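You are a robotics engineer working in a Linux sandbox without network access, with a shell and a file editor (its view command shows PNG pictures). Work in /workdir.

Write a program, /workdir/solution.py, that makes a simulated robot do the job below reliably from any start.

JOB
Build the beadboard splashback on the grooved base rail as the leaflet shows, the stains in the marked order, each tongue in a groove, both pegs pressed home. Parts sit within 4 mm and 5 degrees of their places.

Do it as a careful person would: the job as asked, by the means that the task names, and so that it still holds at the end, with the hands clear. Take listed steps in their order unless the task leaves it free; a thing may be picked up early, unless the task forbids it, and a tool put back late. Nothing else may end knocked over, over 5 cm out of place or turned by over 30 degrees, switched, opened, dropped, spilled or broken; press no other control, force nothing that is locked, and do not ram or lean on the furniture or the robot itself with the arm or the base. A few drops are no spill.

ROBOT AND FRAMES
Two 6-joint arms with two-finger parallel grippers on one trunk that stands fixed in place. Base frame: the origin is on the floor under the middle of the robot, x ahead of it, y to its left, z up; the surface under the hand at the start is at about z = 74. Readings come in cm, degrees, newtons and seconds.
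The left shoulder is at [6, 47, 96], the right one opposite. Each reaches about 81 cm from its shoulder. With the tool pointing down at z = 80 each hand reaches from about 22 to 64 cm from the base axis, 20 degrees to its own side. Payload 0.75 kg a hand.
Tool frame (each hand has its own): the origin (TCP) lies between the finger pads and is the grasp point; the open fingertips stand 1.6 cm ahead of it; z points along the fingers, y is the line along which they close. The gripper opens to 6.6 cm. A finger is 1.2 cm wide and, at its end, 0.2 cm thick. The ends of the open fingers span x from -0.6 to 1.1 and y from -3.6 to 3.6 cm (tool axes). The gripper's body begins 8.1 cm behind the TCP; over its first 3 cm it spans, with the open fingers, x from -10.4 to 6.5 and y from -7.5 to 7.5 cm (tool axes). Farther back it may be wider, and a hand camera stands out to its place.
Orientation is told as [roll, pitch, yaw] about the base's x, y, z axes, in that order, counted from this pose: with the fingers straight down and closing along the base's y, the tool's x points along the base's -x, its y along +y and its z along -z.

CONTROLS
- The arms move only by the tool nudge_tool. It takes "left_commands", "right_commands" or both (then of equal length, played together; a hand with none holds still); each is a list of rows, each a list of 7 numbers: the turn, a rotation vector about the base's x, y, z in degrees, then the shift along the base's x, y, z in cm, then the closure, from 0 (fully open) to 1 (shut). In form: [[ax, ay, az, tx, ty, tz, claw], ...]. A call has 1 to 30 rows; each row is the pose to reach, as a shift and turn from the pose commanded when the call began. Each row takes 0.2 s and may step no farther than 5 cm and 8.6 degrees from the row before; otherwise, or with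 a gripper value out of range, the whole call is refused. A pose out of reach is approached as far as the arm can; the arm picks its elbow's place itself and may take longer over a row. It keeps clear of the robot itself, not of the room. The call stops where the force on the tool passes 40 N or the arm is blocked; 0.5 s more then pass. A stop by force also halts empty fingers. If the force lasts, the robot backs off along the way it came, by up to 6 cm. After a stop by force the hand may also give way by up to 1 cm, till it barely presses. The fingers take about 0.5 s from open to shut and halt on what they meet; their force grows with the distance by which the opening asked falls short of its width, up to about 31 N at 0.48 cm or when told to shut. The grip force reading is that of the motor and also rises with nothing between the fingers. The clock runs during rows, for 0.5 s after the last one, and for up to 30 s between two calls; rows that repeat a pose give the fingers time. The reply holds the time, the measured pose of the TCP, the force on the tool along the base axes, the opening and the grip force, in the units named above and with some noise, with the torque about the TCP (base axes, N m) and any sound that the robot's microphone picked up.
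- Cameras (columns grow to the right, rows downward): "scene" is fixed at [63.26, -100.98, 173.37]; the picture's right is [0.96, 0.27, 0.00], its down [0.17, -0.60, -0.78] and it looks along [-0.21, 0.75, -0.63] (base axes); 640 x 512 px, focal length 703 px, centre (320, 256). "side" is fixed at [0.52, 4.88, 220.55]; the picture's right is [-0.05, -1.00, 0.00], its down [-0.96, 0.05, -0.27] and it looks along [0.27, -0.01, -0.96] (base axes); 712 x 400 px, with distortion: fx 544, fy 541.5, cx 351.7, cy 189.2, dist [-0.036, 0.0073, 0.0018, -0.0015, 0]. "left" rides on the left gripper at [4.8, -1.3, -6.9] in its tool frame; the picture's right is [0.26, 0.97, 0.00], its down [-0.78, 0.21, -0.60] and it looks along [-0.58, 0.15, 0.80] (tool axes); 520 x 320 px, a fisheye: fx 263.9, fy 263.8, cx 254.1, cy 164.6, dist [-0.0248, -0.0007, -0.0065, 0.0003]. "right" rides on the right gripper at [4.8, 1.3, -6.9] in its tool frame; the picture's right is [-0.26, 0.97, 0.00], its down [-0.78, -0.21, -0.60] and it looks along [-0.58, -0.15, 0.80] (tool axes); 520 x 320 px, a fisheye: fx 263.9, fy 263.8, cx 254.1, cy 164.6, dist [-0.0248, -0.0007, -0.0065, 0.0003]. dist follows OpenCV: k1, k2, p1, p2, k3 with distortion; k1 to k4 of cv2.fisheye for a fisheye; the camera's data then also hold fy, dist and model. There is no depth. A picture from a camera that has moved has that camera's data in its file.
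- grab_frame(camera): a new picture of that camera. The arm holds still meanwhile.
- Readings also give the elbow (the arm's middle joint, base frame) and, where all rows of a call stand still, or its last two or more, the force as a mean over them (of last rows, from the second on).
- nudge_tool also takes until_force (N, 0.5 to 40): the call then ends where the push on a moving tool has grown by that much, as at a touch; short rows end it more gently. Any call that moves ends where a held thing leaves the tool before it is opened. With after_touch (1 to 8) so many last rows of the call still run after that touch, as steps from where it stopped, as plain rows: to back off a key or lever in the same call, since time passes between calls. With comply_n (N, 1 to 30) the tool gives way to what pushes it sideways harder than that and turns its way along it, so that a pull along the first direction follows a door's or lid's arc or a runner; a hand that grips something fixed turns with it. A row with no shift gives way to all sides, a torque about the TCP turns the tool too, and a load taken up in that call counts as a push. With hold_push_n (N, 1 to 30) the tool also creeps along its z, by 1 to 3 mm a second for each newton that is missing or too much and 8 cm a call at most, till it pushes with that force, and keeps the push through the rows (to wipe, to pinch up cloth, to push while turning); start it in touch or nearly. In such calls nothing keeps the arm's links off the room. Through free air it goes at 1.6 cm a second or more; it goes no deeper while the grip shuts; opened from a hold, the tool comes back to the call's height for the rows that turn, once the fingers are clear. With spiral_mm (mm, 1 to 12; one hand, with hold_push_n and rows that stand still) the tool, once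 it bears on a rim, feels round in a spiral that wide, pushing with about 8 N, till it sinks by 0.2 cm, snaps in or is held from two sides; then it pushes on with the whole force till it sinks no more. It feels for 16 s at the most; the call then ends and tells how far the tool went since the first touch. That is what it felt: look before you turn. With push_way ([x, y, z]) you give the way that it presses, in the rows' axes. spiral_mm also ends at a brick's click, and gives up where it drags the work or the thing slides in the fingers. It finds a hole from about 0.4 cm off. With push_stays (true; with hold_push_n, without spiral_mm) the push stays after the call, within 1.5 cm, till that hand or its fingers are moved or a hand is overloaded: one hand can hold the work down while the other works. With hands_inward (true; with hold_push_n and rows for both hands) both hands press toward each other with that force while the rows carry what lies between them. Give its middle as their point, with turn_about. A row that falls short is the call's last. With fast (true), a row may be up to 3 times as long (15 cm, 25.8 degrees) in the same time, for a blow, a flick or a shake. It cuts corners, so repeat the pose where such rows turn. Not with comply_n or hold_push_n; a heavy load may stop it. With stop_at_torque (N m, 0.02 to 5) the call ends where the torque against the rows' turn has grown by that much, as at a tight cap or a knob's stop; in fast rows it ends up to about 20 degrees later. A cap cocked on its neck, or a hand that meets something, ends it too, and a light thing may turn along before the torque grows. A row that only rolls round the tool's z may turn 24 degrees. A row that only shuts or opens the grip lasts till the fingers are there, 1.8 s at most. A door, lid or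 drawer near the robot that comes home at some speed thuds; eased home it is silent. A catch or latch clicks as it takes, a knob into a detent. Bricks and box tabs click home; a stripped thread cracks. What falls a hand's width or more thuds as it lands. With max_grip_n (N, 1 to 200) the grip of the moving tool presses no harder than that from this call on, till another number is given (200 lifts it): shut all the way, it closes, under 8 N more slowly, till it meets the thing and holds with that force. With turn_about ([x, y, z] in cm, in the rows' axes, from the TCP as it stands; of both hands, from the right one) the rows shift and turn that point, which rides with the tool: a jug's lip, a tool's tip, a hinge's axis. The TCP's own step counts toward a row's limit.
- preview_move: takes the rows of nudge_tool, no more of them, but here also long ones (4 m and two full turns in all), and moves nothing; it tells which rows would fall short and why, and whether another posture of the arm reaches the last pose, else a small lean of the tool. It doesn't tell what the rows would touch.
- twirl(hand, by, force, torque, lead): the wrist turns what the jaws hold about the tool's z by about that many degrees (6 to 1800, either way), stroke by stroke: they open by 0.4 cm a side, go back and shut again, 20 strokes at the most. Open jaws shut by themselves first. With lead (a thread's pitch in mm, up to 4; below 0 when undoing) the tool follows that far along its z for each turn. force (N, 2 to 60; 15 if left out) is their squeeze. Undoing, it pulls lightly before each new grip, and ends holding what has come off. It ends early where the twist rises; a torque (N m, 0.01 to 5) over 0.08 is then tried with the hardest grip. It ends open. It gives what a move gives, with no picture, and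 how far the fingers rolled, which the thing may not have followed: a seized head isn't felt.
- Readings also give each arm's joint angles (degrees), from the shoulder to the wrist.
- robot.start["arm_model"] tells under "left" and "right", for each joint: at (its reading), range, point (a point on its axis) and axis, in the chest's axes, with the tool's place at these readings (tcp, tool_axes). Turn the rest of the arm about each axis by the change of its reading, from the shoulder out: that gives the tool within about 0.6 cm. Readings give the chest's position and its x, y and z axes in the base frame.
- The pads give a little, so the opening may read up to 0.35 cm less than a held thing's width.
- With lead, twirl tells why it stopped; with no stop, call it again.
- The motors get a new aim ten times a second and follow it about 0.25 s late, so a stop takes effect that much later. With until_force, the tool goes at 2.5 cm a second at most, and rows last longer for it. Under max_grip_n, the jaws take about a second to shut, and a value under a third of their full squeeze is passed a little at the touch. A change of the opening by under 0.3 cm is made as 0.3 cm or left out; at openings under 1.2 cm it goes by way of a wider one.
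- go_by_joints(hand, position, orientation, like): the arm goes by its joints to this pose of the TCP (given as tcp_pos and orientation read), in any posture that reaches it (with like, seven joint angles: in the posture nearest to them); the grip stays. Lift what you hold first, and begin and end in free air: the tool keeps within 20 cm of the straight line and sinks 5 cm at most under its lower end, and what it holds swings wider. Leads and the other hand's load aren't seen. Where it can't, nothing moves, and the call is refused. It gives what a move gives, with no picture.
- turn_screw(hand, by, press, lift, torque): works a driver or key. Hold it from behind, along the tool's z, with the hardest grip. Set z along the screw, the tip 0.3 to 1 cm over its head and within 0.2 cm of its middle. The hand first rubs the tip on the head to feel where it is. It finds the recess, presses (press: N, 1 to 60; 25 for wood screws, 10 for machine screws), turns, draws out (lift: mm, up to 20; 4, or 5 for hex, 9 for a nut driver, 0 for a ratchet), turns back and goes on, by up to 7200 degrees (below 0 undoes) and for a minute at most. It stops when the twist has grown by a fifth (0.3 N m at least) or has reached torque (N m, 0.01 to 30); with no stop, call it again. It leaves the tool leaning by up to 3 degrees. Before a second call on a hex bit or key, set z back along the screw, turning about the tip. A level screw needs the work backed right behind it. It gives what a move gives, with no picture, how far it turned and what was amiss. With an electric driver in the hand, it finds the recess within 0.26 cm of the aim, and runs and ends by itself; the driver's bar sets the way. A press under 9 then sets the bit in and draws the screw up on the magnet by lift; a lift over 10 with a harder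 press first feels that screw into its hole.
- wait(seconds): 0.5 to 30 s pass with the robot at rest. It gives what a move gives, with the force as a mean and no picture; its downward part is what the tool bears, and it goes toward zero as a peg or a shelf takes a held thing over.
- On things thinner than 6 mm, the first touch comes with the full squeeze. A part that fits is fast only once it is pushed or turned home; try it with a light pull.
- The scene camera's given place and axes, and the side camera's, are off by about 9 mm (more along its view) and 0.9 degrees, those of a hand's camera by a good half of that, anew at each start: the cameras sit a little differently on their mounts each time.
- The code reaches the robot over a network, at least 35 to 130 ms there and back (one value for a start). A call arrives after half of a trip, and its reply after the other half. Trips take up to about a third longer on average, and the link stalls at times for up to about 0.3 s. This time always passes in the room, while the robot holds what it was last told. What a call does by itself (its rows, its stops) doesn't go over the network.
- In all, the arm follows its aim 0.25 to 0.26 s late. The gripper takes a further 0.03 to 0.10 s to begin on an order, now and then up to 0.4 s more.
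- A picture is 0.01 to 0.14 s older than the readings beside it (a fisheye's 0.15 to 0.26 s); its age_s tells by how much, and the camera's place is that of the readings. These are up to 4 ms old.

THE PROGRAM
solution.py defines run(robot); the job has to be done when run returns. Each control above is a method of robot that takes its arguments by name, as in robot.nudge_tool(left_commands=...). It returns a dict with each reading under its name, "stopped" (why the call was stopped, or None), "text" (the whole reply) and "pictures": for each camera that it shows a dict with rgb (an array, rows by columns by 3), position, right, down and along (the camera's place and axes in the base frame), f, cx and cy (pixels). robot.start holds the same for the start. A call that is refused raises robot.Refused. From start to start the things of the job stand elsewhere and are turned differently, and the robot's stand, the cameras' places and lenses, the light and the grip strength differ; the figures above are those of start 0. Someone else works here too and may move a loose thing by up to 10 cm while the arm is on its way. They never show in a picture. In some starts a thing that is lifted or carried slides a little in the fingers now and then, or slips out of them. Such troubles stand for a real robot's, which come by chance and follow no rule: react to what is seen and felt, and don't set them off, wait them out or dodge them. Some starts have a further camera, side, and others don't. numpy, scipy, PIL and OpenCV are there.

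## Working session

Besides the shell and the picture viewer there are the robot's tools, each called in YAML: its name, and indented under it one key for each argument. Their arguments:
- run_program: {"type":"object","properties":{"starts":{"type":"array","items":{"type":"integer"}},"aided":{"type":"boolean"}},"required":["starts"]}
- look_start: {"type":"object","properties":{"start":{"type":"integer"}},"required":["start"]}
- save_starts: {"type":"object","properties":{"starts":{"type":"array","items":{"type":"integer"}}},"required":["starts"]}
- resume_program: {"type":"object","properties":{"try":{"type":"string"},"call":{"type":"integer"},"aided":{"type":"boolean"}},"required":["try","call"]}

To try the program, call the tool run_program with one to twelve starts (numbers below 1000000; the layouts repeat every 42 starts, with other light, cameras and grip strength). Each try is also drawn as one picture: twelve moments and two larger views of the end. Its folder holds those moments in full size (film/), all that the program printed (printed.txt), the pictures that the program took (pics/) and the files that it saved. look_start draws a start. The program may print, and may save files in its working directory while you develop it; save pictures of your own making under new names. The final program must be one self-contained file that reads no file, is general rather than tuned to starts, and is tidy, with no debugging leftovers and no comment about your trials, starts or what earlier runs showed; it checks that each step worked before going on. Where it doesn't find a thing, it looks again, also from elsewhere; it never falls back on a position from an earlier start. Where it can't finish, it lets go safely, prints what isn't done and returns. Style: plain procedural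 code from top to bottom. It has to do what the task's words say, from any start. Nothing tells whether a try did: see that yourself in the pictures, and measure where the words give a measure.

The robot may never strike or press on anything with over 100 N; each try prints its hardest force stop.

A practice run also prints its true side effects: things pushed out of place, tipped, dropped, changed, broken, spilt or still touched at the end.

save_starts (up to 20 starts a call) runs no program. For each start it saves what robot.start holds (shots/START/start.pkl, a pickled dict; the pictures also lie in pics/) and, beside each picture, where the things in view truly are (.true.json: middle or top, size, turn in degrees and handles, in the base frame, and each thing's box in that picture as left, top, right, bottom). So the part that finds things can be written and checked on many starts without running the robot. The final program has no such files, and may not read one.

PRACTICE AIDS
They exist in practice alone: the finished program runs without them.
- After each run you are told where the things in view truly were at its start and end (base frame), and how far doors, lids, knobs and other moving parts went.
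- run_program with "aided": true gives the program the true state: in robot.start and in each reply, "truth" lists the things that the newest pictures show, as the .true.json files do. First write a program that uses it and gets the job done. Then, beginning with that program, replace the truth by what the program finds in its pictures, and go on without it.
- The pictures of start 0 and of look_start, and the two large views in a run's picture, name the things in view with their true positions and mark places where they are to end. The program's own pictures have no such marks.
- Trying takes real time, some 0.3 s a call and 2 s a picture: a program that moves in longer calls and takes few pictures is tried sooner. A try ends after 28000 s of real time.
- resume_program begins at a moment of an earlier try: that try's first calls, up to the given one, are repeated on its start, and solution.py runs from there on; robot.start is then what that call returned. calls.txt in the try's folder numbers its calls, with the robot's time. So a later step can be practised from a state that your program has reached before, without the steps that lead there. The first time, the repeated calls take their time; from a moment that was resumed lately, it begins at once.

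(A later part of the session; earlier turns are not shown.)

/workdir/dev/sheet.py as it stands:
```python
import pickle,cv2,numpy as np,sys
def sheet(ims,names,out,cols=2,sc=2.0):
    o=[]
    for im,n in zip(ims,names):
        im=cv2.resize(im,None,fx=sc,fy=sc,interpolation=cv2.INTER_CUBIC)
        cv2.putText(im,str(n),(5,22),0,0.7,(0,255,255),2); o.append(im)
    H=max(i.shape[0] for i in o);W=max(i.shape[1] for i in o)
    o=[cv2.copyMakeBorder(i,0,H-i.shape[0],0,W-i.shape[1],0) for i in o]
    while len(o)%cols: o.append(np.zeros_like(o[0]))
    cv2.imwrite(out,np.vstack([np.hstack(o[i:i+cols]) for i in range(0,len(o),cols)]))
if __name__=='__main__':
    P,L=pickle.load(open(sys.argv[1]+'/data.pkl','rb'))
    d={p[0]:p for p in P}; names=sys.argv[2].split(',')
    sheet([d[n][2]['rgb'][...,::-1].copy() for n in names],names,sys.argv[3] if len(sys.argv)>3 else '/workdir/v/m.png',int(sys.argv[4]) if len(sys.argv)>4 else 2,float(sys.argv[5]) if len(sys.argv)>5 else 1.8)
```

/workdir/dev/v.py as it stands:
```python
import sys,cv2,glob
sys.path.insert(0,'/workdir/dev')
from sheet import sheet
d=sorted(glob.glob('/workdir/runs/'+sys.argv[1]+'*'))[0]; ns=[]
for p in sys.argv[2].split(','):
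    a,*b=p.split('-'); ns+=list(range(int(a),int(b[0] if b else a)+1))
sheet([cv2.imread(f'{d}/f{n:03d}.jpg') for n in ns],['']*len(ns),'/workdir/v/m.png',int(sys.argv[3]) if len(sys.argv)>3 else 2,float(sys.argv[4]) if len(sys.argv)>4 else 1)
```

View /workdir/v/m1.png

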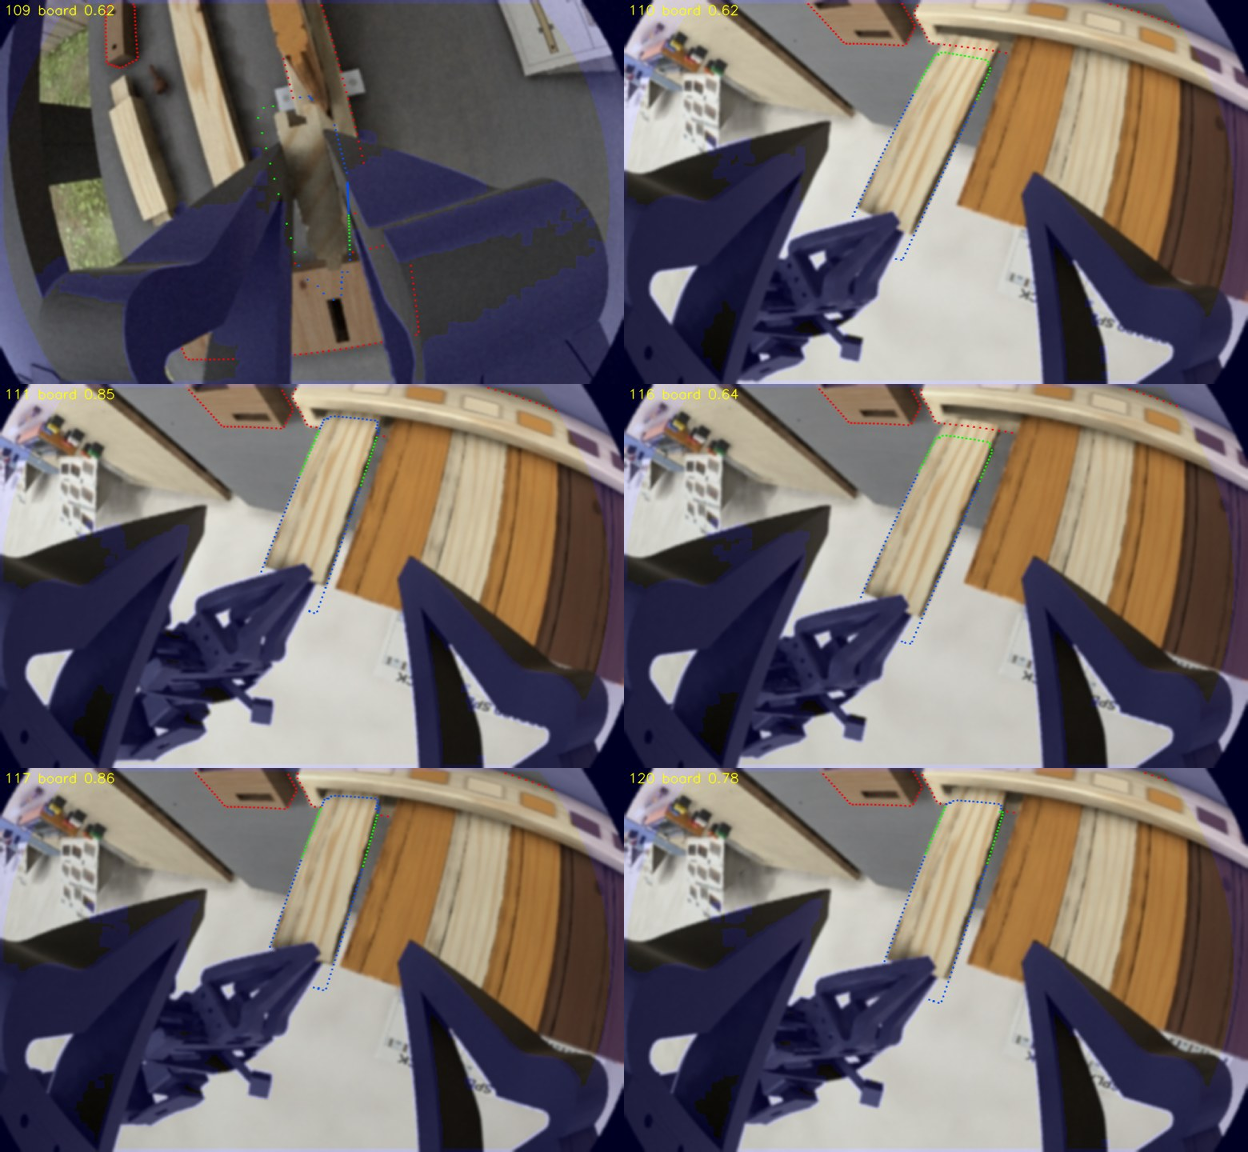

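View /workdir/v/m.png

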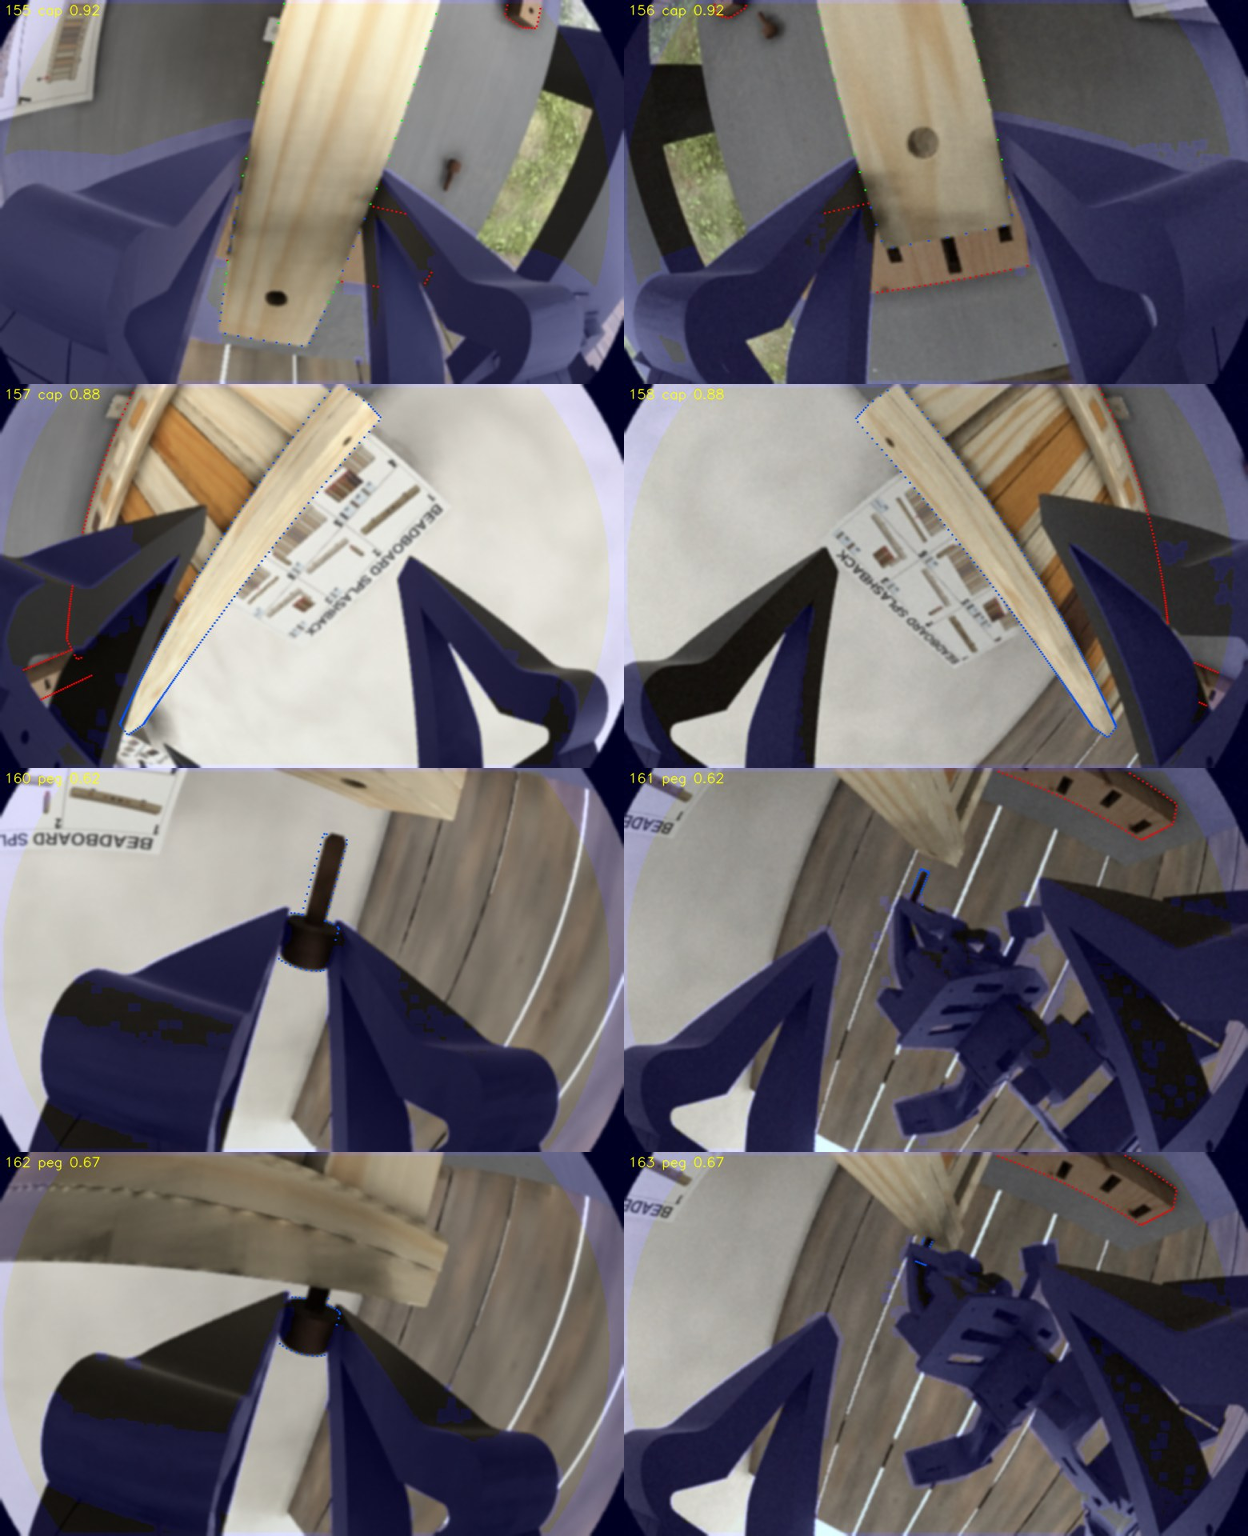

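```bash
cd /workdir; for s in 66; do echo == $s; awk '/> put_cap/{f=1} f' runs/025_start$s/log.txt | cut -c1-200 | head -90; done
```

```text
== 66
[2019s c855] > put_cap cap@[ -1.6 -12.6   1.1]
[2019s c855] > take_cap cap@[ -1.6 -12.6   1.1]
[2031s c857] > pick_up left+right cap@[ -1.6 -12.6   1.1] .
[2042s c863] fit cap table [165, 166] 0.99 L170 [-0.04 -0.02 -0.01 -0.01  0.01 -0.02]
[2048s c866]   shut [ 0.19  0.02  0.01 -0.05  0.19  0.06] [ 0.04 -0.08  0.04 -0.14 -0.21 -0.04] [3.57, 3.57]
[2057s c871] fit cap hand [167, 168] 0.85 L109 [-0.15  0.14 -0.08 -0.36 -0.21 -0.12]
[2062s c873]   follow False [ 0.02 -0.11  1.28 -0.49 -0.65  0.07] [ 0.18 -0.01  0.69 -0.07 -0.23 -0.05] [12.8 -1.8  7.9]
[2063s c876] fit cap hand [169, 170] 0.88 L108 [ 0.01 -0.06  0.09  0.04  0.25  0.15]
[2067s c878]   follow False [ 0.05 -0.22  1.48 -0.86 -0.69  0.14] [ 0.11 -0.12  0.72 -0.01 -0.42 -0.04] [10.6 -3.2 10.3]
[2068s c881] fit cap hand [171, 172] 0.87 L111 [-0.01 -0.02  0.23  0.3   0.67  0.08]
[2073s c883]   follow False [ 0.12 -0.01  1.21 -0.47 -0.65 -0.11] [ 0.09  0.1   0.99  0.14 -0.43  0.04] [ 9.5 -1.1 10.1]
[2074s c886] fit cap hand [173, 174] 0.92 L108 [ 0.01  0.1  -0.33 -0.17 -0.89 -0.28]
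[2080s c889]   follow True [-0.02 -0.05  0.35 -0.15 -0.37 -0.19] [ 0.12  0.03  0.42  0.37 -0.24 -0.27] [ 8.  -0.2  9.3]
[2098s c898] fit cap panel [175, 176] 0.82 L206 [ 0.06  0.06  0.01 -1.52  0.05 -0.04]
[2098s c898] inspect cap [0.08 0.01 1.52]
[2098s c898] saved s19
[2098s c898] > set_peg peg@[-24.  -16.5   0.8]
[2098s c898] > take_peg peg@[-24.  -16.5   0.8] left
[2103s c899] > pick_up left peg@[-24.  -16.5   0.8] .
[2109s c902] fit peg table [177] 0.72 L48 [ 0.05  0.    0.01  0.38  0.6  -0.37]
[2114s c905]   shut [-0.21  0.2   0.1   0.19  0.54  0.03] [1.43]
[2115s c906] > start_peg peg@[-23.9 -16.6   5.2] left
[2130s c911] fit peg hand [178, 179] 0.58 L55 [ 0.14  0.01 -0.09 -1.95 -1.37 -0.29]
[2130s c911] fit peg hand [180, 181] 0.58 L53 [ 0.13  0.11 -0.12 -3.61 -1.38 -0.28]
[2130s c911]   hole [0.15 0.  ]
[2133s c913]   follow False [ 0.24 -0.06  1.66 -0.18 -0.91 -0.26] [ 0.4 -2.   7.3]
[2146s c914] STOP stopped in row 3 (left hand): it sank and bears again, or is held from two sides; the commanded pose is now the measured one
[2146s c916] fit peg hand [182, 183] 0.57 L36 [ 0.08  0.24  0.07  5.04 -0.71 -0.32]
[2146s c916] fit peg hand [184, 185] 0.63 L37 [ 0.07  0.47  0.05 13.3  -0.45 -0.47]
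[2149s c917]   !! start_peg Setback the peg misses its hole ['start_peg:1806']
[2149s c917] > recover
[2157s c919] > set_peg peg@[-24.    0.4  25.1]
[2157s c919] > start_peg peg@[-24.    0.4  25.1] left
[2179s c925] fit peg hand [186, 187] 0.46 L56 [-0.05  0.02  0.21  1.14  0.26  0.  ]
[2179s c925] fit peg hand [188, 189] 0.47 L59 [-0.03 -0.1   0.29  2.44  0.06 -0.08]
[2179s c925]   hole None
[2184s c928]   follow False [ 0.09 -0.19  1.25 -1.16 -0.99  0.03] [-3.9 -0.4  9.7]
[2188s c929] STOP stopped in row 3 (left hand): it sank and bears again, or is held from two sides; the commanded pose is now the measured one
[2188s c931] fit peg hand [190, 191] 0.34 L14 [-0.01 -0.16 -0.13 -2.04  0.01  0.06]
[2188s c931] fit peg hand [192, 193] 0.65 L16 [  0.01  -0.81  -0.11 -12.77  -0.11   0.36]
[2191s c932]   !! start_peg Setback the peg misses its hole ['start_peg:1806']
[2191s c932] > recover
[2191s c932] > set_aside peg@[-22.6   0.3  23.6]
[2191s c932] > lay_down peg@[-22.6   0.3  23.6] . .
[2206s c938] fit peg table [194] 0.34 L47 [ 0.01 -0.   -0.16  0.14  1.88 -0.22]
[2206s c938] fit peg table [195] 0.35 L47 [-0.07  0.   -0.22  0.92  4.93 -0.09]
[2206s c938] > search peg@[-24.  -23.    0.8]
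[2229s c947] find peg@[-24.  -23.3   0.8] False [196]
[2281s c972] find peg@[-24.  -23.3   0.8] False [197]
[2281s c972]   !! search Setback the peg is nowhere to be seen ['search:2065']
[2281s c972] > recover
[2281s c972] > search peg@[-24.  -23.3   0.8]
[2302s c980] find peg@[-24.  -23.3   0.8] False [198]
[2355s c1005] find peg@[-25.2 -22.    0.8] False [199]
[2355s c1005]   !! search Setback the peg is nowhere to be seen ['search:2065']
[2355s c1005] > recover
[2355s c1005] > search peg@[-25.2 -22.    0.8]
[2376s c1013] find peg@[-24.  -23.3   0.8] False [200]
[2428s c1038] find peg@[-23.8 -23.3   0.8] False [201]
[2428s c1038]   !! search Setback the peg is nowhere to be seen ['search:2065']
[2428s c1038] > recover
[2428s c1038] > search peg@[-23.8 -23.3   0.8]
[2449s c1046] find peg@[-24.  -23.3   0.8] False [202]
[2501s c1071] find peg@[-23.8 -23.3   0.8] False [203]
[2501s c1071]   !! search Setback the peg is nowhere to be seen ['search:2065']
[2501s c1071] > recover
[2501s c1071] > search peg@[-23.8 -23.3   0.8]
[2522s c1079] find peg@[-24.  -23.3   0.8] False [204]
[2576s c1104] find peg@[-25.2 -22.    0.8] False [205]
[2576s c1104]   !! search Setback the peg is nowhere to be seen ['search:2065']
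[2576s c1104] > recover
[2576s c1104] > search peg@[-25.2 -22.    0.8]
[2596s c1112] find peg@[-23.9 -23.3   0.8] False [206]
[2650s c1137] find peg@[-23.8 -23.3   0.8] False [207]
[2650s c1137]   !! search Setback the peg is nowhere to be seen ['search:2065']
[2650s c1137] > recover
[2650s c1137] > search peg@[-23.8 -23.3   0.8]
[2671s c1145] find peg@[-24.  -23.3   0.8] False [208]
[2724s c1170] find peg@[-23.8 -23.3   0.8] False [209]
[2724s c1170]   !! search Setback the peg is nowhere to be seen ['search:2065']
[2724s c1170] > recover
[2724s c1170] > search peg@[-23.8 -23.3   0.8]
[2746s c1178] find peg@[-25.3 -22.    0.8] False [210]
[2798s c1203] find peg@[-25.2 -22.    0.8] False [211]
[2798s c1203]   !! search Setback the peg is nowhere to be seen ['search:2065']
[2804s c1204] end cpu 257.06458419 rss 350
```

```bash
cd /workdir; python3 dev/v.py 025_start66 177-179,182,183,186,187,190,191,194,196,198 3 0.65
```

```text
(no output)
```

View /workdir/v/m.png

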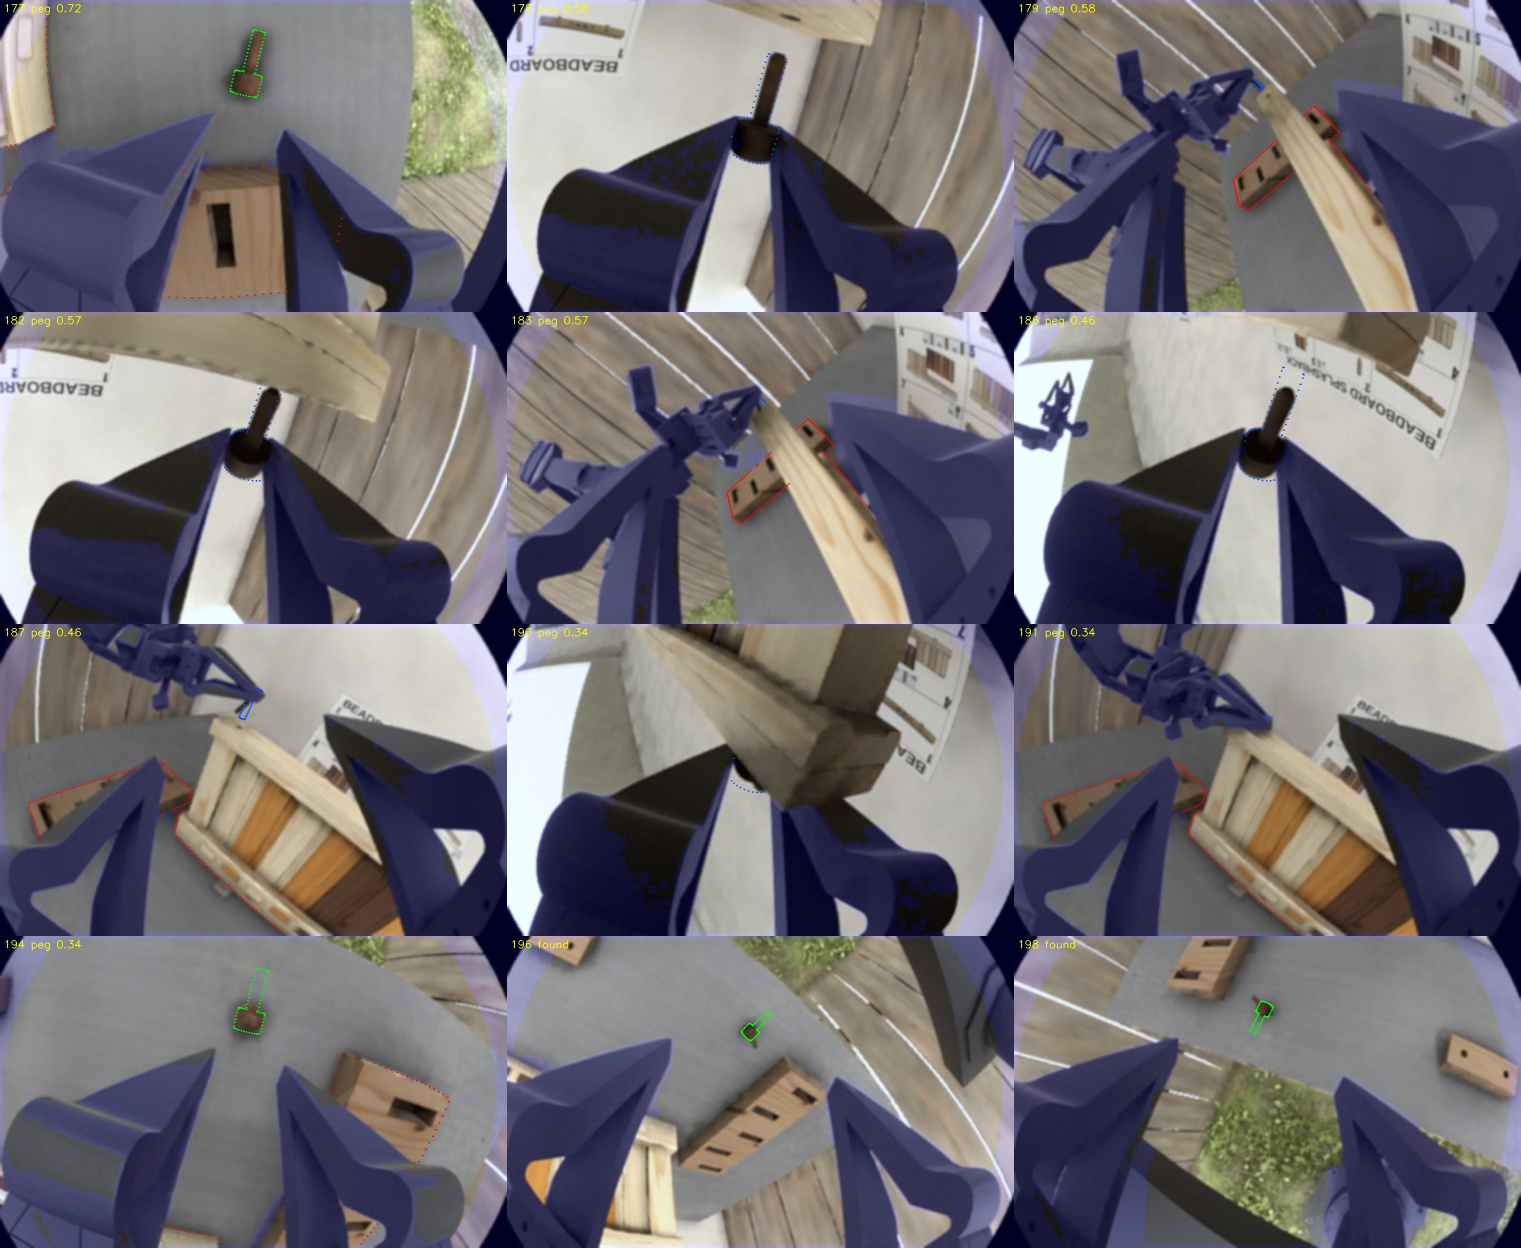

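```bash
cd /workdir; for d in runs/023_start{3,43,48} runs/025_start{44,59,74,83,94}; do echo == $d; awk '/> set_peg/{f=1} f' $d/log.txt | grep -E "start_peg|hole|follow|STOP|fit peg hand|inspect peg|poke|!!" | sed 's/stopped in row//; s/; the commanded pose is now the measured one//; s/> start_peg peg@/SP /; s/fit peg hand/fit/; s/it sank and bears again, or is held from two sides/sank/' | cut -c1-120 | grep -v "^\S* \S* fit" ; done
```

```text
== runs/023_start3
[1317s c576]   !! pick_up Setback the peg is no longer where it was ['pick_up:1461', 'close_on:1427', 'confirm:1400']
[1356s c593] SP [ -8.4 -19.3   5.1] left
[1368s c597]   hole [ 0.05 -0.05]
[1371s c599]   follow False [ 0.17 -0.01  1.79  0.12 -1.28 -0.01] [-2.2  1.8  9.3]
[1378s c600] STOP  3 (left hand): sank
[1398s c610]   poke left [-1.19  5.8   0.03 17.5  -2.44 -4.8 ]
[1404s c613] inspect peg [ 0.1  -0.02  0.22]
[1428s c622] SP [  8.5 -18.    5.3] right
[1444s c627]   hole [ 0.  -0.1]
[1449s c630]   follow True [ 0.11 -0.03  0.38  0.49 -0.11 -0.03] [-0.4 -0.1  5.7]
[1466s c639]   poke right [-1.11  6.1   0.01 17.1  -2.56 -4.8 ]
[1478s c643] inspect peg [ 0.05 -0.04  0.32]
== runs/023_start43
[1816s c736] SP [-21.6 -18.2   5.2] left
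[1831s c741]   hole [-0.1   0.05]
[1836s c744]   follow True [ 0.09 -0.05  0.55  0.06 -0.59 -0.16] [-1.   0.1  6.5]
[1854s c753]   poke left [-1.14  5.8  -0.69 20.5  -2.87 -4.2 ]
[1862s c756] inspect peg [0.08 0.67 1.69]
[1878s c761]   poke left [-0.76  1.8   0.01 18.2  -2.51 -4.5 ]
[1886s c764] inspect peg [ 0.08 -0.09  0.09]
[1917s c777]   !! take_peg Setback no grasp brings the peg to its hole ['take_peg:1759']
[1957s c789]   !! pick_up Setback the peg is no longer where it was ['pick_up:1461', 'close_on:1427', 'confirm:1400']
[1994s c804] SP [ 17.1 -25.9   5.1] right
[2014s c810]   hole [-0.05 -0.15]
[2019s c813]   follow False [ 0.17  0.1   0.61  0.68 -0.56 -0.11] [ 1.2 -1.4  6. ]
[2036s c822]   poke right [-0.99  7.3  -0.01 14.4  -2.93 -3.8 ]
[2047s c826] inspect peg [ 0.06 -0.06  0.08]
== runs/023_start48
[1414s c594] SP [-26.1 -17.7   5.2] left
[1426s c598]   hole [0. 0.]
[1432s c601]   follow True [ 0.16  0.24  0.6  -0.16 -0.74  0.37] [-1.6 -0.2  7.1]
[1450s c610]   poke left [-1.31  5.8   0.04 17.1  -2.47 -4.1 ]
[1457s c613] inspect peg [ 0.01 -0.02  0.04]
[1480s c622] SP [  5.9 -24.2   5. ] right
[1501s c628]   hole [0.   0.05]
[1505s c631]   follow False [ 0.25  0.06  0.63  1.01 -0.5   0.15] [0.6 0.1 7.3]
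[1523s c640]   poke right [-1.12  5.9  -0.01 17.9  -2.51 -5.  ]
[1534s c644] inspect peg [ 0.   -0.07  0.03]
== runs/025_start44
[1849s c763] SP [ -7.9 -18.    5. ] left
[1866s c771]   hole [-0.05  0.05]
[1872s c774]   follow True [ 0.11  0.01  0.46 -0.48 -0.37 -0.15] [ 2.5 -3.7  6.3]
[1888s c783]   poke left [-1.45  6.1  -0.83 16.   -3.46 -3.9 ]
[1896s c786] inspect peg [0.04 1.21 0.7 ]
[1910s c791]   poke left [-0.89  6.4  -0.76 17.3  -3.84 -4.1 ]
[1917s c794] inspect peg [0.07 0.94 1.6 ]
[1932s c799]   poke left [-0.88  3.7  -0.69 18.4  -2.91 -4.4 ]
[1939s c802] inspect peg [0.12 0.83 3.16]
[1939s c802]   !! set_peg Setback a peg does not go home ['set_peg:1825']
[1961s c809]   poke left [-0.82  3.1  -0.64 14.8  -3.06 -2.8 ]
[1966s c812] inspect peg [0.09 0.8  0.97]
[1979s c817]   poke left [-0.79  3.7  -0.62 15.7  -3.17 -3.6 ]
[1985s c820] inspect peg [0.11 0.75 0.69]
[1998s c825]   poke left [-0.84  3.9  -0.56 18.   -3.64 -4.4 ]
[2003s c828] inspect peg [0.11 0.74 0.73]
[2003s c828]   !! set_peg Setback a peg does not go home ['set_peg:1825']
[2021s c834]   poke left [-0.7   7.6  -0.57 16.9  -3.14 -4.  ]
[2027s c837] inspect peg [0.04 0.71 0.38]
[2040s c842]   poke left [-0.88  2.7  -0.52 15.6  -3.74 -3.2 ]
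[2045s c845] inspect peg [0.05 0.64 0.33]
[2058s c850]   poke left [-0.6   6.   -0.38 17.9  -3.27 -3.8 ]
[2064s c853] inspect peg [0.05 0.45 0.15]
[2064s c853]   !! set_peg Setback a peg does not go home ['set_peg:1825']
[2082s c859]   poke left [-0.56  3.6  -0.36 14.3  -2.93 -4.  ]
[2088s c862] inspect peg [0.05 0.45 0.28]
[2102s c867]   poke left [-0.84  3.3  -0.24 15.7  -3.21 -3.2 ]
[2108s c870] inspect peg [0.04 0.31 0.21]
[2122s c875]   poke left [-0.47  3.5  -0.12 16.5  -3.3  -3.6 ]
[2129s c878] inspect peg [0.05 0.22 0.16]
[2129s c878]   !! set_peg Setback a peg does not go home ['set_peg:1825']
[2146s c884]   poke left [-0.75  2.9  -0.05 13.7  -3.13 -3.8 ]
[2152s c887] inspect peg [0.05 0.17 0.17]
[2165s c892]   poke left [-0.49  2.5  -0.03 14.8  -3.14 -3.9 ]
[2172s c895] inspect peg [0.02 0.1  0.11]
[2188s c903] SP [ 15.8 -22.8   5. ] right
[2209s c912]   hole [0.05 0.  ]
[2214s c915]   follow True [ 0.13 -0.2   0.39 -0.31 -0.51 -0.12] [2.  1.5 5.8]
[2234s c925]   poke right [-0.95  6.6  -0.73 17.6  -2.96 -4.6 ]
[2241s c928] inspect peg [0.11 0.77 2.26]
[2255s c933]   poke right [-0.81  4.   -0.   18.8  -2.69 -4.9 ]
[2262s c936] inspect peg [ 0.04 -0.03  0.04]
== runs/025_start59
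[1320s c560] SP [-30.4 -25.3   5.3] left
[1336s c565]   hole [0.05 0.1 ]
[1339s c567]   follow False [ 0.27 -0.08  1.73  0.17 -1.47 -0.2 ] [ 0.3 -2.3 11.5]
[1345s c568] STOP  3 (left hand): sank
[1361s c577]   poke left [-1.    6.7  -0.75 21.8  -2.74 -4.7 ]
[1367s c580] inspect peg [0.13 1.3  1.81]
[1381s c585]   poke left [-0.74  1.9   0.07 18.9  -2.48 -4.6 ]
[1387s c588] inspect peg [ 0.05 -0.06  0.05]
[1405s c596] SP [ -7.9 -19.2   5.1] right
[1418s c601]   hole [0.  0.1]
[1423s c604]   follow False [ 0.23  0.03  0.75 -0.12 -0.94  0.38] [-0.4  2.1  6.9]
[1439s c613]   poke right [-0.94  9.   -0.67 20.2  -3.71 -4.5 ]
[1446s c616] inspect peg [0.05 0.75 1.17]
[1462s c622]   poke right [-0.75  6.8   0.04 19.   -2.9  -4.7 ]
[1468s c625] inspect peg [ 0.04 -0.03  0.06]
== runs/025_start74
[1566s c660] SP [-26.6 -18.    5.2] left
[1582s c666]   hole None
[1587s c669]   follow False [ 0.16  0.17  0.68  0.1  -0.84  0.14] [-0.6 -1.2  6.4]
[1607s c679]   poke left [-1.01  5.5  -0.24 14.   -3.44 -3.4 ]
[1613s c682] inspect peg [ 0.08 -0.01  0.1 ]
[1669s c705] SP [  8.  -23.9   4.8] right
[1685s c711]   hole [-0.05 -0.05]
[1689s c713]   follow False [ 0.2  -0.11  1.98  0.12 -1.27 -0.2 ] [-2.  -3.7  8.3]
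[1709s c717]   !! start_peg Setback the peg misses its hole ['start_peg:1806']
[1712s c718] SP [24.2 -0.6 22.8] right
[1760s c731]   hole None
[1764s c733]   follow False [ 0.01  0.13  2.01  0.1  -1.19  0.15] [-4.9 -3.6  9.8]
[1784s c737]   !! start_peg Setback the peg misses its hole ['start_peg:1806']
[1817s c750] SP [ 23.9 -23.5   5.3] right
[1827s c754]   hole [-0.1 -0.1]
[1830s c756]   follow False [ 0.11  0.09  1.74 -0.35 -0.99  0.04] [-3.  -4.3  6.6]
[1850s c760]   !! start_peg Setback the peg misses its hole ['start_peg:1806']
[1854s c761] SP [23.9 -0.3 22.8] right
[1902s c774]   hole None
[1906s c776]   follow False [ 0.21 -0.14  2.07 -0.08 -1.68 -0.54] [-5.2 -6.3  9.2]
[1922s c777] STOP  3 (right hand): sank
[1944s c787]   poke right [-1.29  5.1  -0.93 16.7  -3.35 -4.1 ]
[1953s c791] inspect peg [0.11 0.91 2.76]
[1971s c797]   poke right [-0.96  8.2  -0.74 18.5  -2.32 -5.1 ]
[1981s c801] inspect peg [0.12 0.71 3.25]
[1999s c807]   poke right [-0.89  4.2  -0.07 16.8  -2.28 -5.5 ]
[2008s c811] inspect peg [ 0.01 -0.04  0.04]
== runs/025_start83
[1220s c519] SP [-24.8  -8.4   5.3] left
[1239s c525]   hole None
[1243s c527]   follow False [ 0.3  -0.05  1.71  0.11 -1.23 -0.23] [ 0.5 -0.6 10.4]
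[1263s c531]   !! start_peg Setback the peg misses its hole ['start_peg:1806']
[1270s c533] SP [-23.6  -0.   24.2] left
[1279s c538]   hole None
[1283s c540]   follow False [ 0.27 -0.14  1.84  0.37 -1.12 -0.3 ] [ 0.2  0.1 13.6]
[1294s c541] STOP  3 (left hand): sank
[1297s c544]   !! start_peg Setback the peg misses its hole ['start_peg:1806']
[1325s c554]   !! pick_up Setback the peg is no longer where it was ['pick_up:1474', 'close_on:1440', 'confirm:1413']
[1362s c570] SP [-22.7 -17.5   5.2] left
[1378s c576]   hole [ 0.15 -0.1 ]
[1384s c579]   follow True [-0.   -0.02  0.41 -0.13 -0.74 -0.03] [ 0.8 -0.2  6.7]
[1408s c589]   poke left [-1.07  6.9  -0.65 24.6  -2.34 -4.9 ]
[1418s c593] inspect peg [ 0.08 -0.02  0.07]
[1444s c602] SP [  7.2 -23.9   5.1] right
[1459s c607]   hole [ 0.   -0.05]
[1463s c609]   follow False [ 0.1   0.13  1.82  0.24 -1.09  0.31] [-1.3  0.8  9.2]
[1483s c613]   !! start_peg Setback the peg misses its hole ['start_peg:1806']
[1491s c615] SP [24.  -0.1 23.6] right
[1533s c627]   hole None
[1539s c630]   follow False [ 0.01  0.1   0.75  0.33 -0.93 -0.01] [-4.9 -5.2  7.8]
[1565s c641]   poke right [-1.22  6.4  -0.78 21.6  -2.98 -3.6 ]
[1571s c644] inspect peg [0.13 0.86 2.19]
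[1586s c649]   poke right [-0.86  5.9  -0.68 23.2  -2.94 -4.2 ]
[1592s c652] inspect peg [0.16 0.76 1.96]
[1607s c657]   poke right [-0.74  5.2   0.06 20.8  -2.9  -3.4 ]
[1613s c660] inspect peg [ 0.09 -0.07  0.07]
== runs/025_start94
[2073s c907]   !! pick_up Setback the peg is no longer where it was ['pick_up:1474', 'close_on:1440', 'confirm:1413']
[2115s c921] SP [  3.6 -13.2   5.2] left
[2129s c926]   hole [-0.1   0.05]
[2134s c929]   follow False [ 0.23 -0.01  0.71 -0.28 -0.93  0.12] [ 1.8 -0.6  6.9]
[2150s c938]   poke left [-1.52  8.6  -0.81 17.7  -2.76 -4.3 ]
[2156s c941] inspect peg [0.1  0.87 2.36]
[2170s c946]   poke left [-0.92  3.   -0.73 19.7  -2.69 -5.2 ]
[2176s c949] inspect peg [0.09 0.76 2.04]
[2190s c954]   poke left [-0.93  3.2   0.04 15.9  -2.55 -4.5 ]
[2195s c957] inspect peg [ 0.06 -0.03  0.06]
[2224s c966] SP [ 25.5 -23.1   5.1] right
[2252s c976]   hole None
[2257s c979]   follow True [ 0.12  0.09  0.38  0.24 -0.62  0.11] [ 0.1 -1.4  6.7]
[2274s c988]   poke right [-1.15  5.6  -0.   15.9  -2.56 -4.2 ]
[2283s c992] inspect peg [ 0.07 -0.04  0.18]
```

```bash
cd /workdir; for s in 74 83 59; do echo == $s; awk '/> set_peg/{f=1} f' runs/025_start$s/log.txt | grep -E "fit peg hand|follow|start_peg peg|STOP" | cut -c1-110; done
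```

```text
== 74
[1566s c660] > start_peg peg@[-26.6 -18.    5.2] left
[1582s c666] fit peg hand [155, 156] 0.61 L60 [ 0.03 -0.13 -0.03 -3.9  -0.03 -0.01]
[1587s c669]   follow False [ 0.16  0.17  0.68  0.1  -0.84  0.14] [-0.6 -1.2  6.4]
[1587s c671] fit peg hand [157, 158] 0.61 L47 [-0.02 -0.04  0.08 -0.17  0.16  0.04]
[1669s c705] > start_peg peg@[  8.  -23.9   4.8] right
[1685s c711] fit peg hand [163, 164] 0.66 L66 [ 0.01 -0.1  -0.13  0.78  0.75  0.16]
[1689s c713]   follow False [ 0.2  -0.11  1.98  0.12 -1.27 -0.2 ] [-2.  -3.7  8.3]
[1705s c716] fit peg hand [165, 166] 0.62 L65 [ 0.03  0.21 -0.13  7.85 -0.3   0.05]
[1712s c718] > start_peg peg@[24.2 -0.6 22.8] right
[1733s c724] fit peg hand [167, 168] 0.48 L69 [ 0.02  0.41  0.24  4.95 -0.81 -0.04]
[1733s c724] fit peg hand [169, 170] 0.48 L69 [ 0.02  0.42  0.24  4.67 -0.75 -0.04]
[1760s c731] fit peg hand [171, 172] 0.60 L72 [ 0.01 -0.25  0.   -3.04  0.01  0.01]
[1764s c733]   follow False [ 0.01  0.13  2.01  0.1  -1.19  0.15] [-4.9 -3.6  9.8]
[1780s c736] fit peg hand [173, 174] 0.69 L64 [-0.05  0.05 -0.21  6.26  0.8   0.02]
[1817s c750] > start_peg peg@[ 23.9 -23.5   5.3] right
[1827s c754] fit peg hand [177, 178] 0.55 L58 [ 0.03 -0.07  0.03 -0.33 -0.23 -0.05]
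[1827s c754] fit peg hand [179, 180] 0.54 L58 [ 0.01 -0.21  0.07  0.87 -0.18 -0.04]
[1830s c756]   follow False [ 0.11  0.09  1.74 -0.35 -0.99  0.04] [-3.  -4.3  6.6]
[1847s c759] fit peg hand [181, 182] 0.54 L53 [ 0.04  0.04 -0.12  3.81  0.01 -0.  ]
[1847s c759] fit peg hand [183, 184] 0.53 L60 [ 0.02 -0.19 -0.03  8.79  0.28  0.04]
[1854s c761] > start_peg peg@[23.9 -0.3 22.8] right
[1875s c767] fit peg hand [185, 186] 0.68 L72 [-0.03  0.17  0.3   6.19  0.77  0.09]
[1902s c774] fit peg hand [187, 188] 0.58 L70 [ 0.06 -0.24  0.03 -2.76 -0.24 -0.05]
[1902s c774] fit peg hand [189, 190] 0.65 L75 [ 0.05 -0.41  0.15  2.17 -0.27  0.01]
[1906s c776]   follow False [ 0.21 -0.14  2.07 -0.08 -1.68 -0.54] [-5.2 -6.3  9.2]
[1922s c777] STOP stopped in row 3 (right hand): it sank and bears again, or is held from two sides; the comma
[1922s c779] fit peg hand [191, 192] 0.63 L50 [-0.04  0.09 -0.33  6.95  0.06 -0.  ]
== 83
[1220s c519] > start_peg peg@[-24.8  -8.4   5.3] left
[1239s c525] fit peg hand [110, 111] 0.71 L64 [ 0.11  0.28 -0.27  1.63 -0.73 -0.39]
[1243s c527]   follow False [ 0.3  -0.05  1.71  0.11 -1.23 -0.23] [ 0.5 -0.6 10.4]
[1260s c530] fit peg hand [112, 113] 0.64 L58 [-0.03  0.03  0.15  2.91  0.5   0.2 ]
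[1270s c533] > start_peg peg@[-23.6  -0.   24.2] left
[1279s c538] fit peg hand [114, 115] 0.66 L61 [ 0.   -0.02  0.19  1.72  0.26  0.09]
[1283s c540]   follow False [ 0.27 -0.14  1.84  0.37 -1.12 -0.3 ] [ 0.2  0.1 13.6]
[1294s c541] STOP stopped in row 3 (left hand): it sank and bears again, or is held from two sides; the comman
[1294s c543] fit peg hand [116, 117] 0.48 L47 [-0.04 -0.01 -0.18 -0.98 -0.25 -0.06]
[1294s c543] fit peg hand [118, 119] 0.61 L50 [-0.05  0.08 -0.15 15.23  0.36  0.14]
[1362s c570] > start_peg peg@[-22.7 -17.5   5.2] left
[1378s c576] fit peg hand [125, 126] 0.58 L78 [-0.07  0.2  -0.2  -1.74  0.58  0.07]
[1378s c576] fit peg hand [127, 128] 0.63 L80 [-0.1  -0.03 -0.53  3.75  0.23  0.04]
[1384s c579]   follow True [-0.   -0.02  0.41 -0.13 -0.74 -0.03] [ 0.8 -0.2  6.7]
[1384s c581] fit peg hand [129, 130] 0.62 L59 [ 0.04 -0.15  0.18  0.28  0.11 -0.  ]
[1444s c602] > start_peg peg@[  7.2 -23.9   5.1] right
[1459s c607] fit peg hand [133, 134] 0.58 L75 [-0.08 -0.16 -0.01 -3.73  0.5   0.12]
[1459s c607] fit peg hand [135, 136] 0.58 L75 [-0.08 -0.16 -0.01 -3.88  0.5   0.12]
[1463s c609]   follow False [ 0.1   0.13  1.82  0.24 -1.09  0.31] [-1.3  0.8  9.2]
[1480s c612] fit peg hand [137, 138] 0.57 L60 [-0.01  0.13 -0.07  6.02  0.2   0.12]
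[1480s c612] fit peg hand [139, 140] 0.62 L65 [-0.    0.08 -0.02 13.9   0.01  0.14]
[1491s c615] > start_peg peg@[24.  -0.1 23.6] right
[1507s c620] fit peg hand [141, 142] 0.53 L91 [-0.02  0.15  0.05  1.22  0.28  0.02]
[1507s c620] fit peg hand [143, 144] 0.59 L95 [ 0.06  0.49  0.01 16.2  -0.66  0.14]
[1533s c627] fit peg hand [145, 146] 0.57 L75 [ 0.   -0.02  0.06  3.61  0.07 -0.  ]
[1533s c627] fit peg hand [147, 148] 0.53 L77 [-0.02 -0.18  0.12  3.96  0.02 -0.02]
[1539s c630]   follow False [ 0.01  0.1   0.75  0.33 -0.93 -0.01] [-4.9 -5.2  7.8]
[1539s c632] fit peg hand [149, 150] 0.67 L30 [-0.02 -0.05 -0.09  2.19  0.05 -0.02]
== 59
[1320s c560] > start_peg peg@[-30.4 -25.3   5.3] left
[1336s c565] fit peg hand [128, 129] 0.68 L57 [-0.02  0.45 -0.15 -0.35 -0.71 -0.23]
[1339s c567]   follow False [ 0.27 -0.08  1.73  0.17 -1.47 -0.2 ] [ 0.3 -2.3 11.5]
[1345s c568] STOP stopped in row 3 (left hand): it sank and bears again, or is held from two sides; the comman
[1345s c570] fit peg hand [130, 131] 0.73 L35 [ 0.07 -0.19  0.02  3.42  0.43  0.05]
[1405s c596] > start_peg peg@[ -7.9 -19.2   5.1] right
[1418s c601] fit peg hand [137, 138] 0.51 L59 [ 0.01  0.15 -0.09  0.61 -0.12 -0.04]
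[1418s c601] fit peg hand [139, 140] 0.50 L60 [ 0.01  0.19 -0.06  1.41 -0.06 -0.01]
[1423s c604]   follow False [ 0.23  0.03  0.75 -0.12 -0.94  0.38] [-0.4  2.1  6.9]
[1423s c606] fit peg hand [141, 142] 0.50 L41 [ 0.03  0.17 -0.1  -2.16  0.1   0.05]
[1423s c606] fit peg hand [143, 144] 0.41 L40 [ 0.02  0.17 -0.04 -4.3   0.04  0.02]
```

```bash
cd /workdir; python3 dev/v.py 025_start74 163-166 2 0.8; cp v/m.png v/m1.png;  python3 dev/v.py 025_start83 110,111,112,113,133,134 2 0.8; python3 - <<E
import cv2,numpy as np
cv2.imwrite('/workdir/v/m.png',np.vstack([cv2.imread('/workdir/v/m1.png'),cv2.imread('/workdir/v/m.png')]))
E
```

```text
(no output)
```

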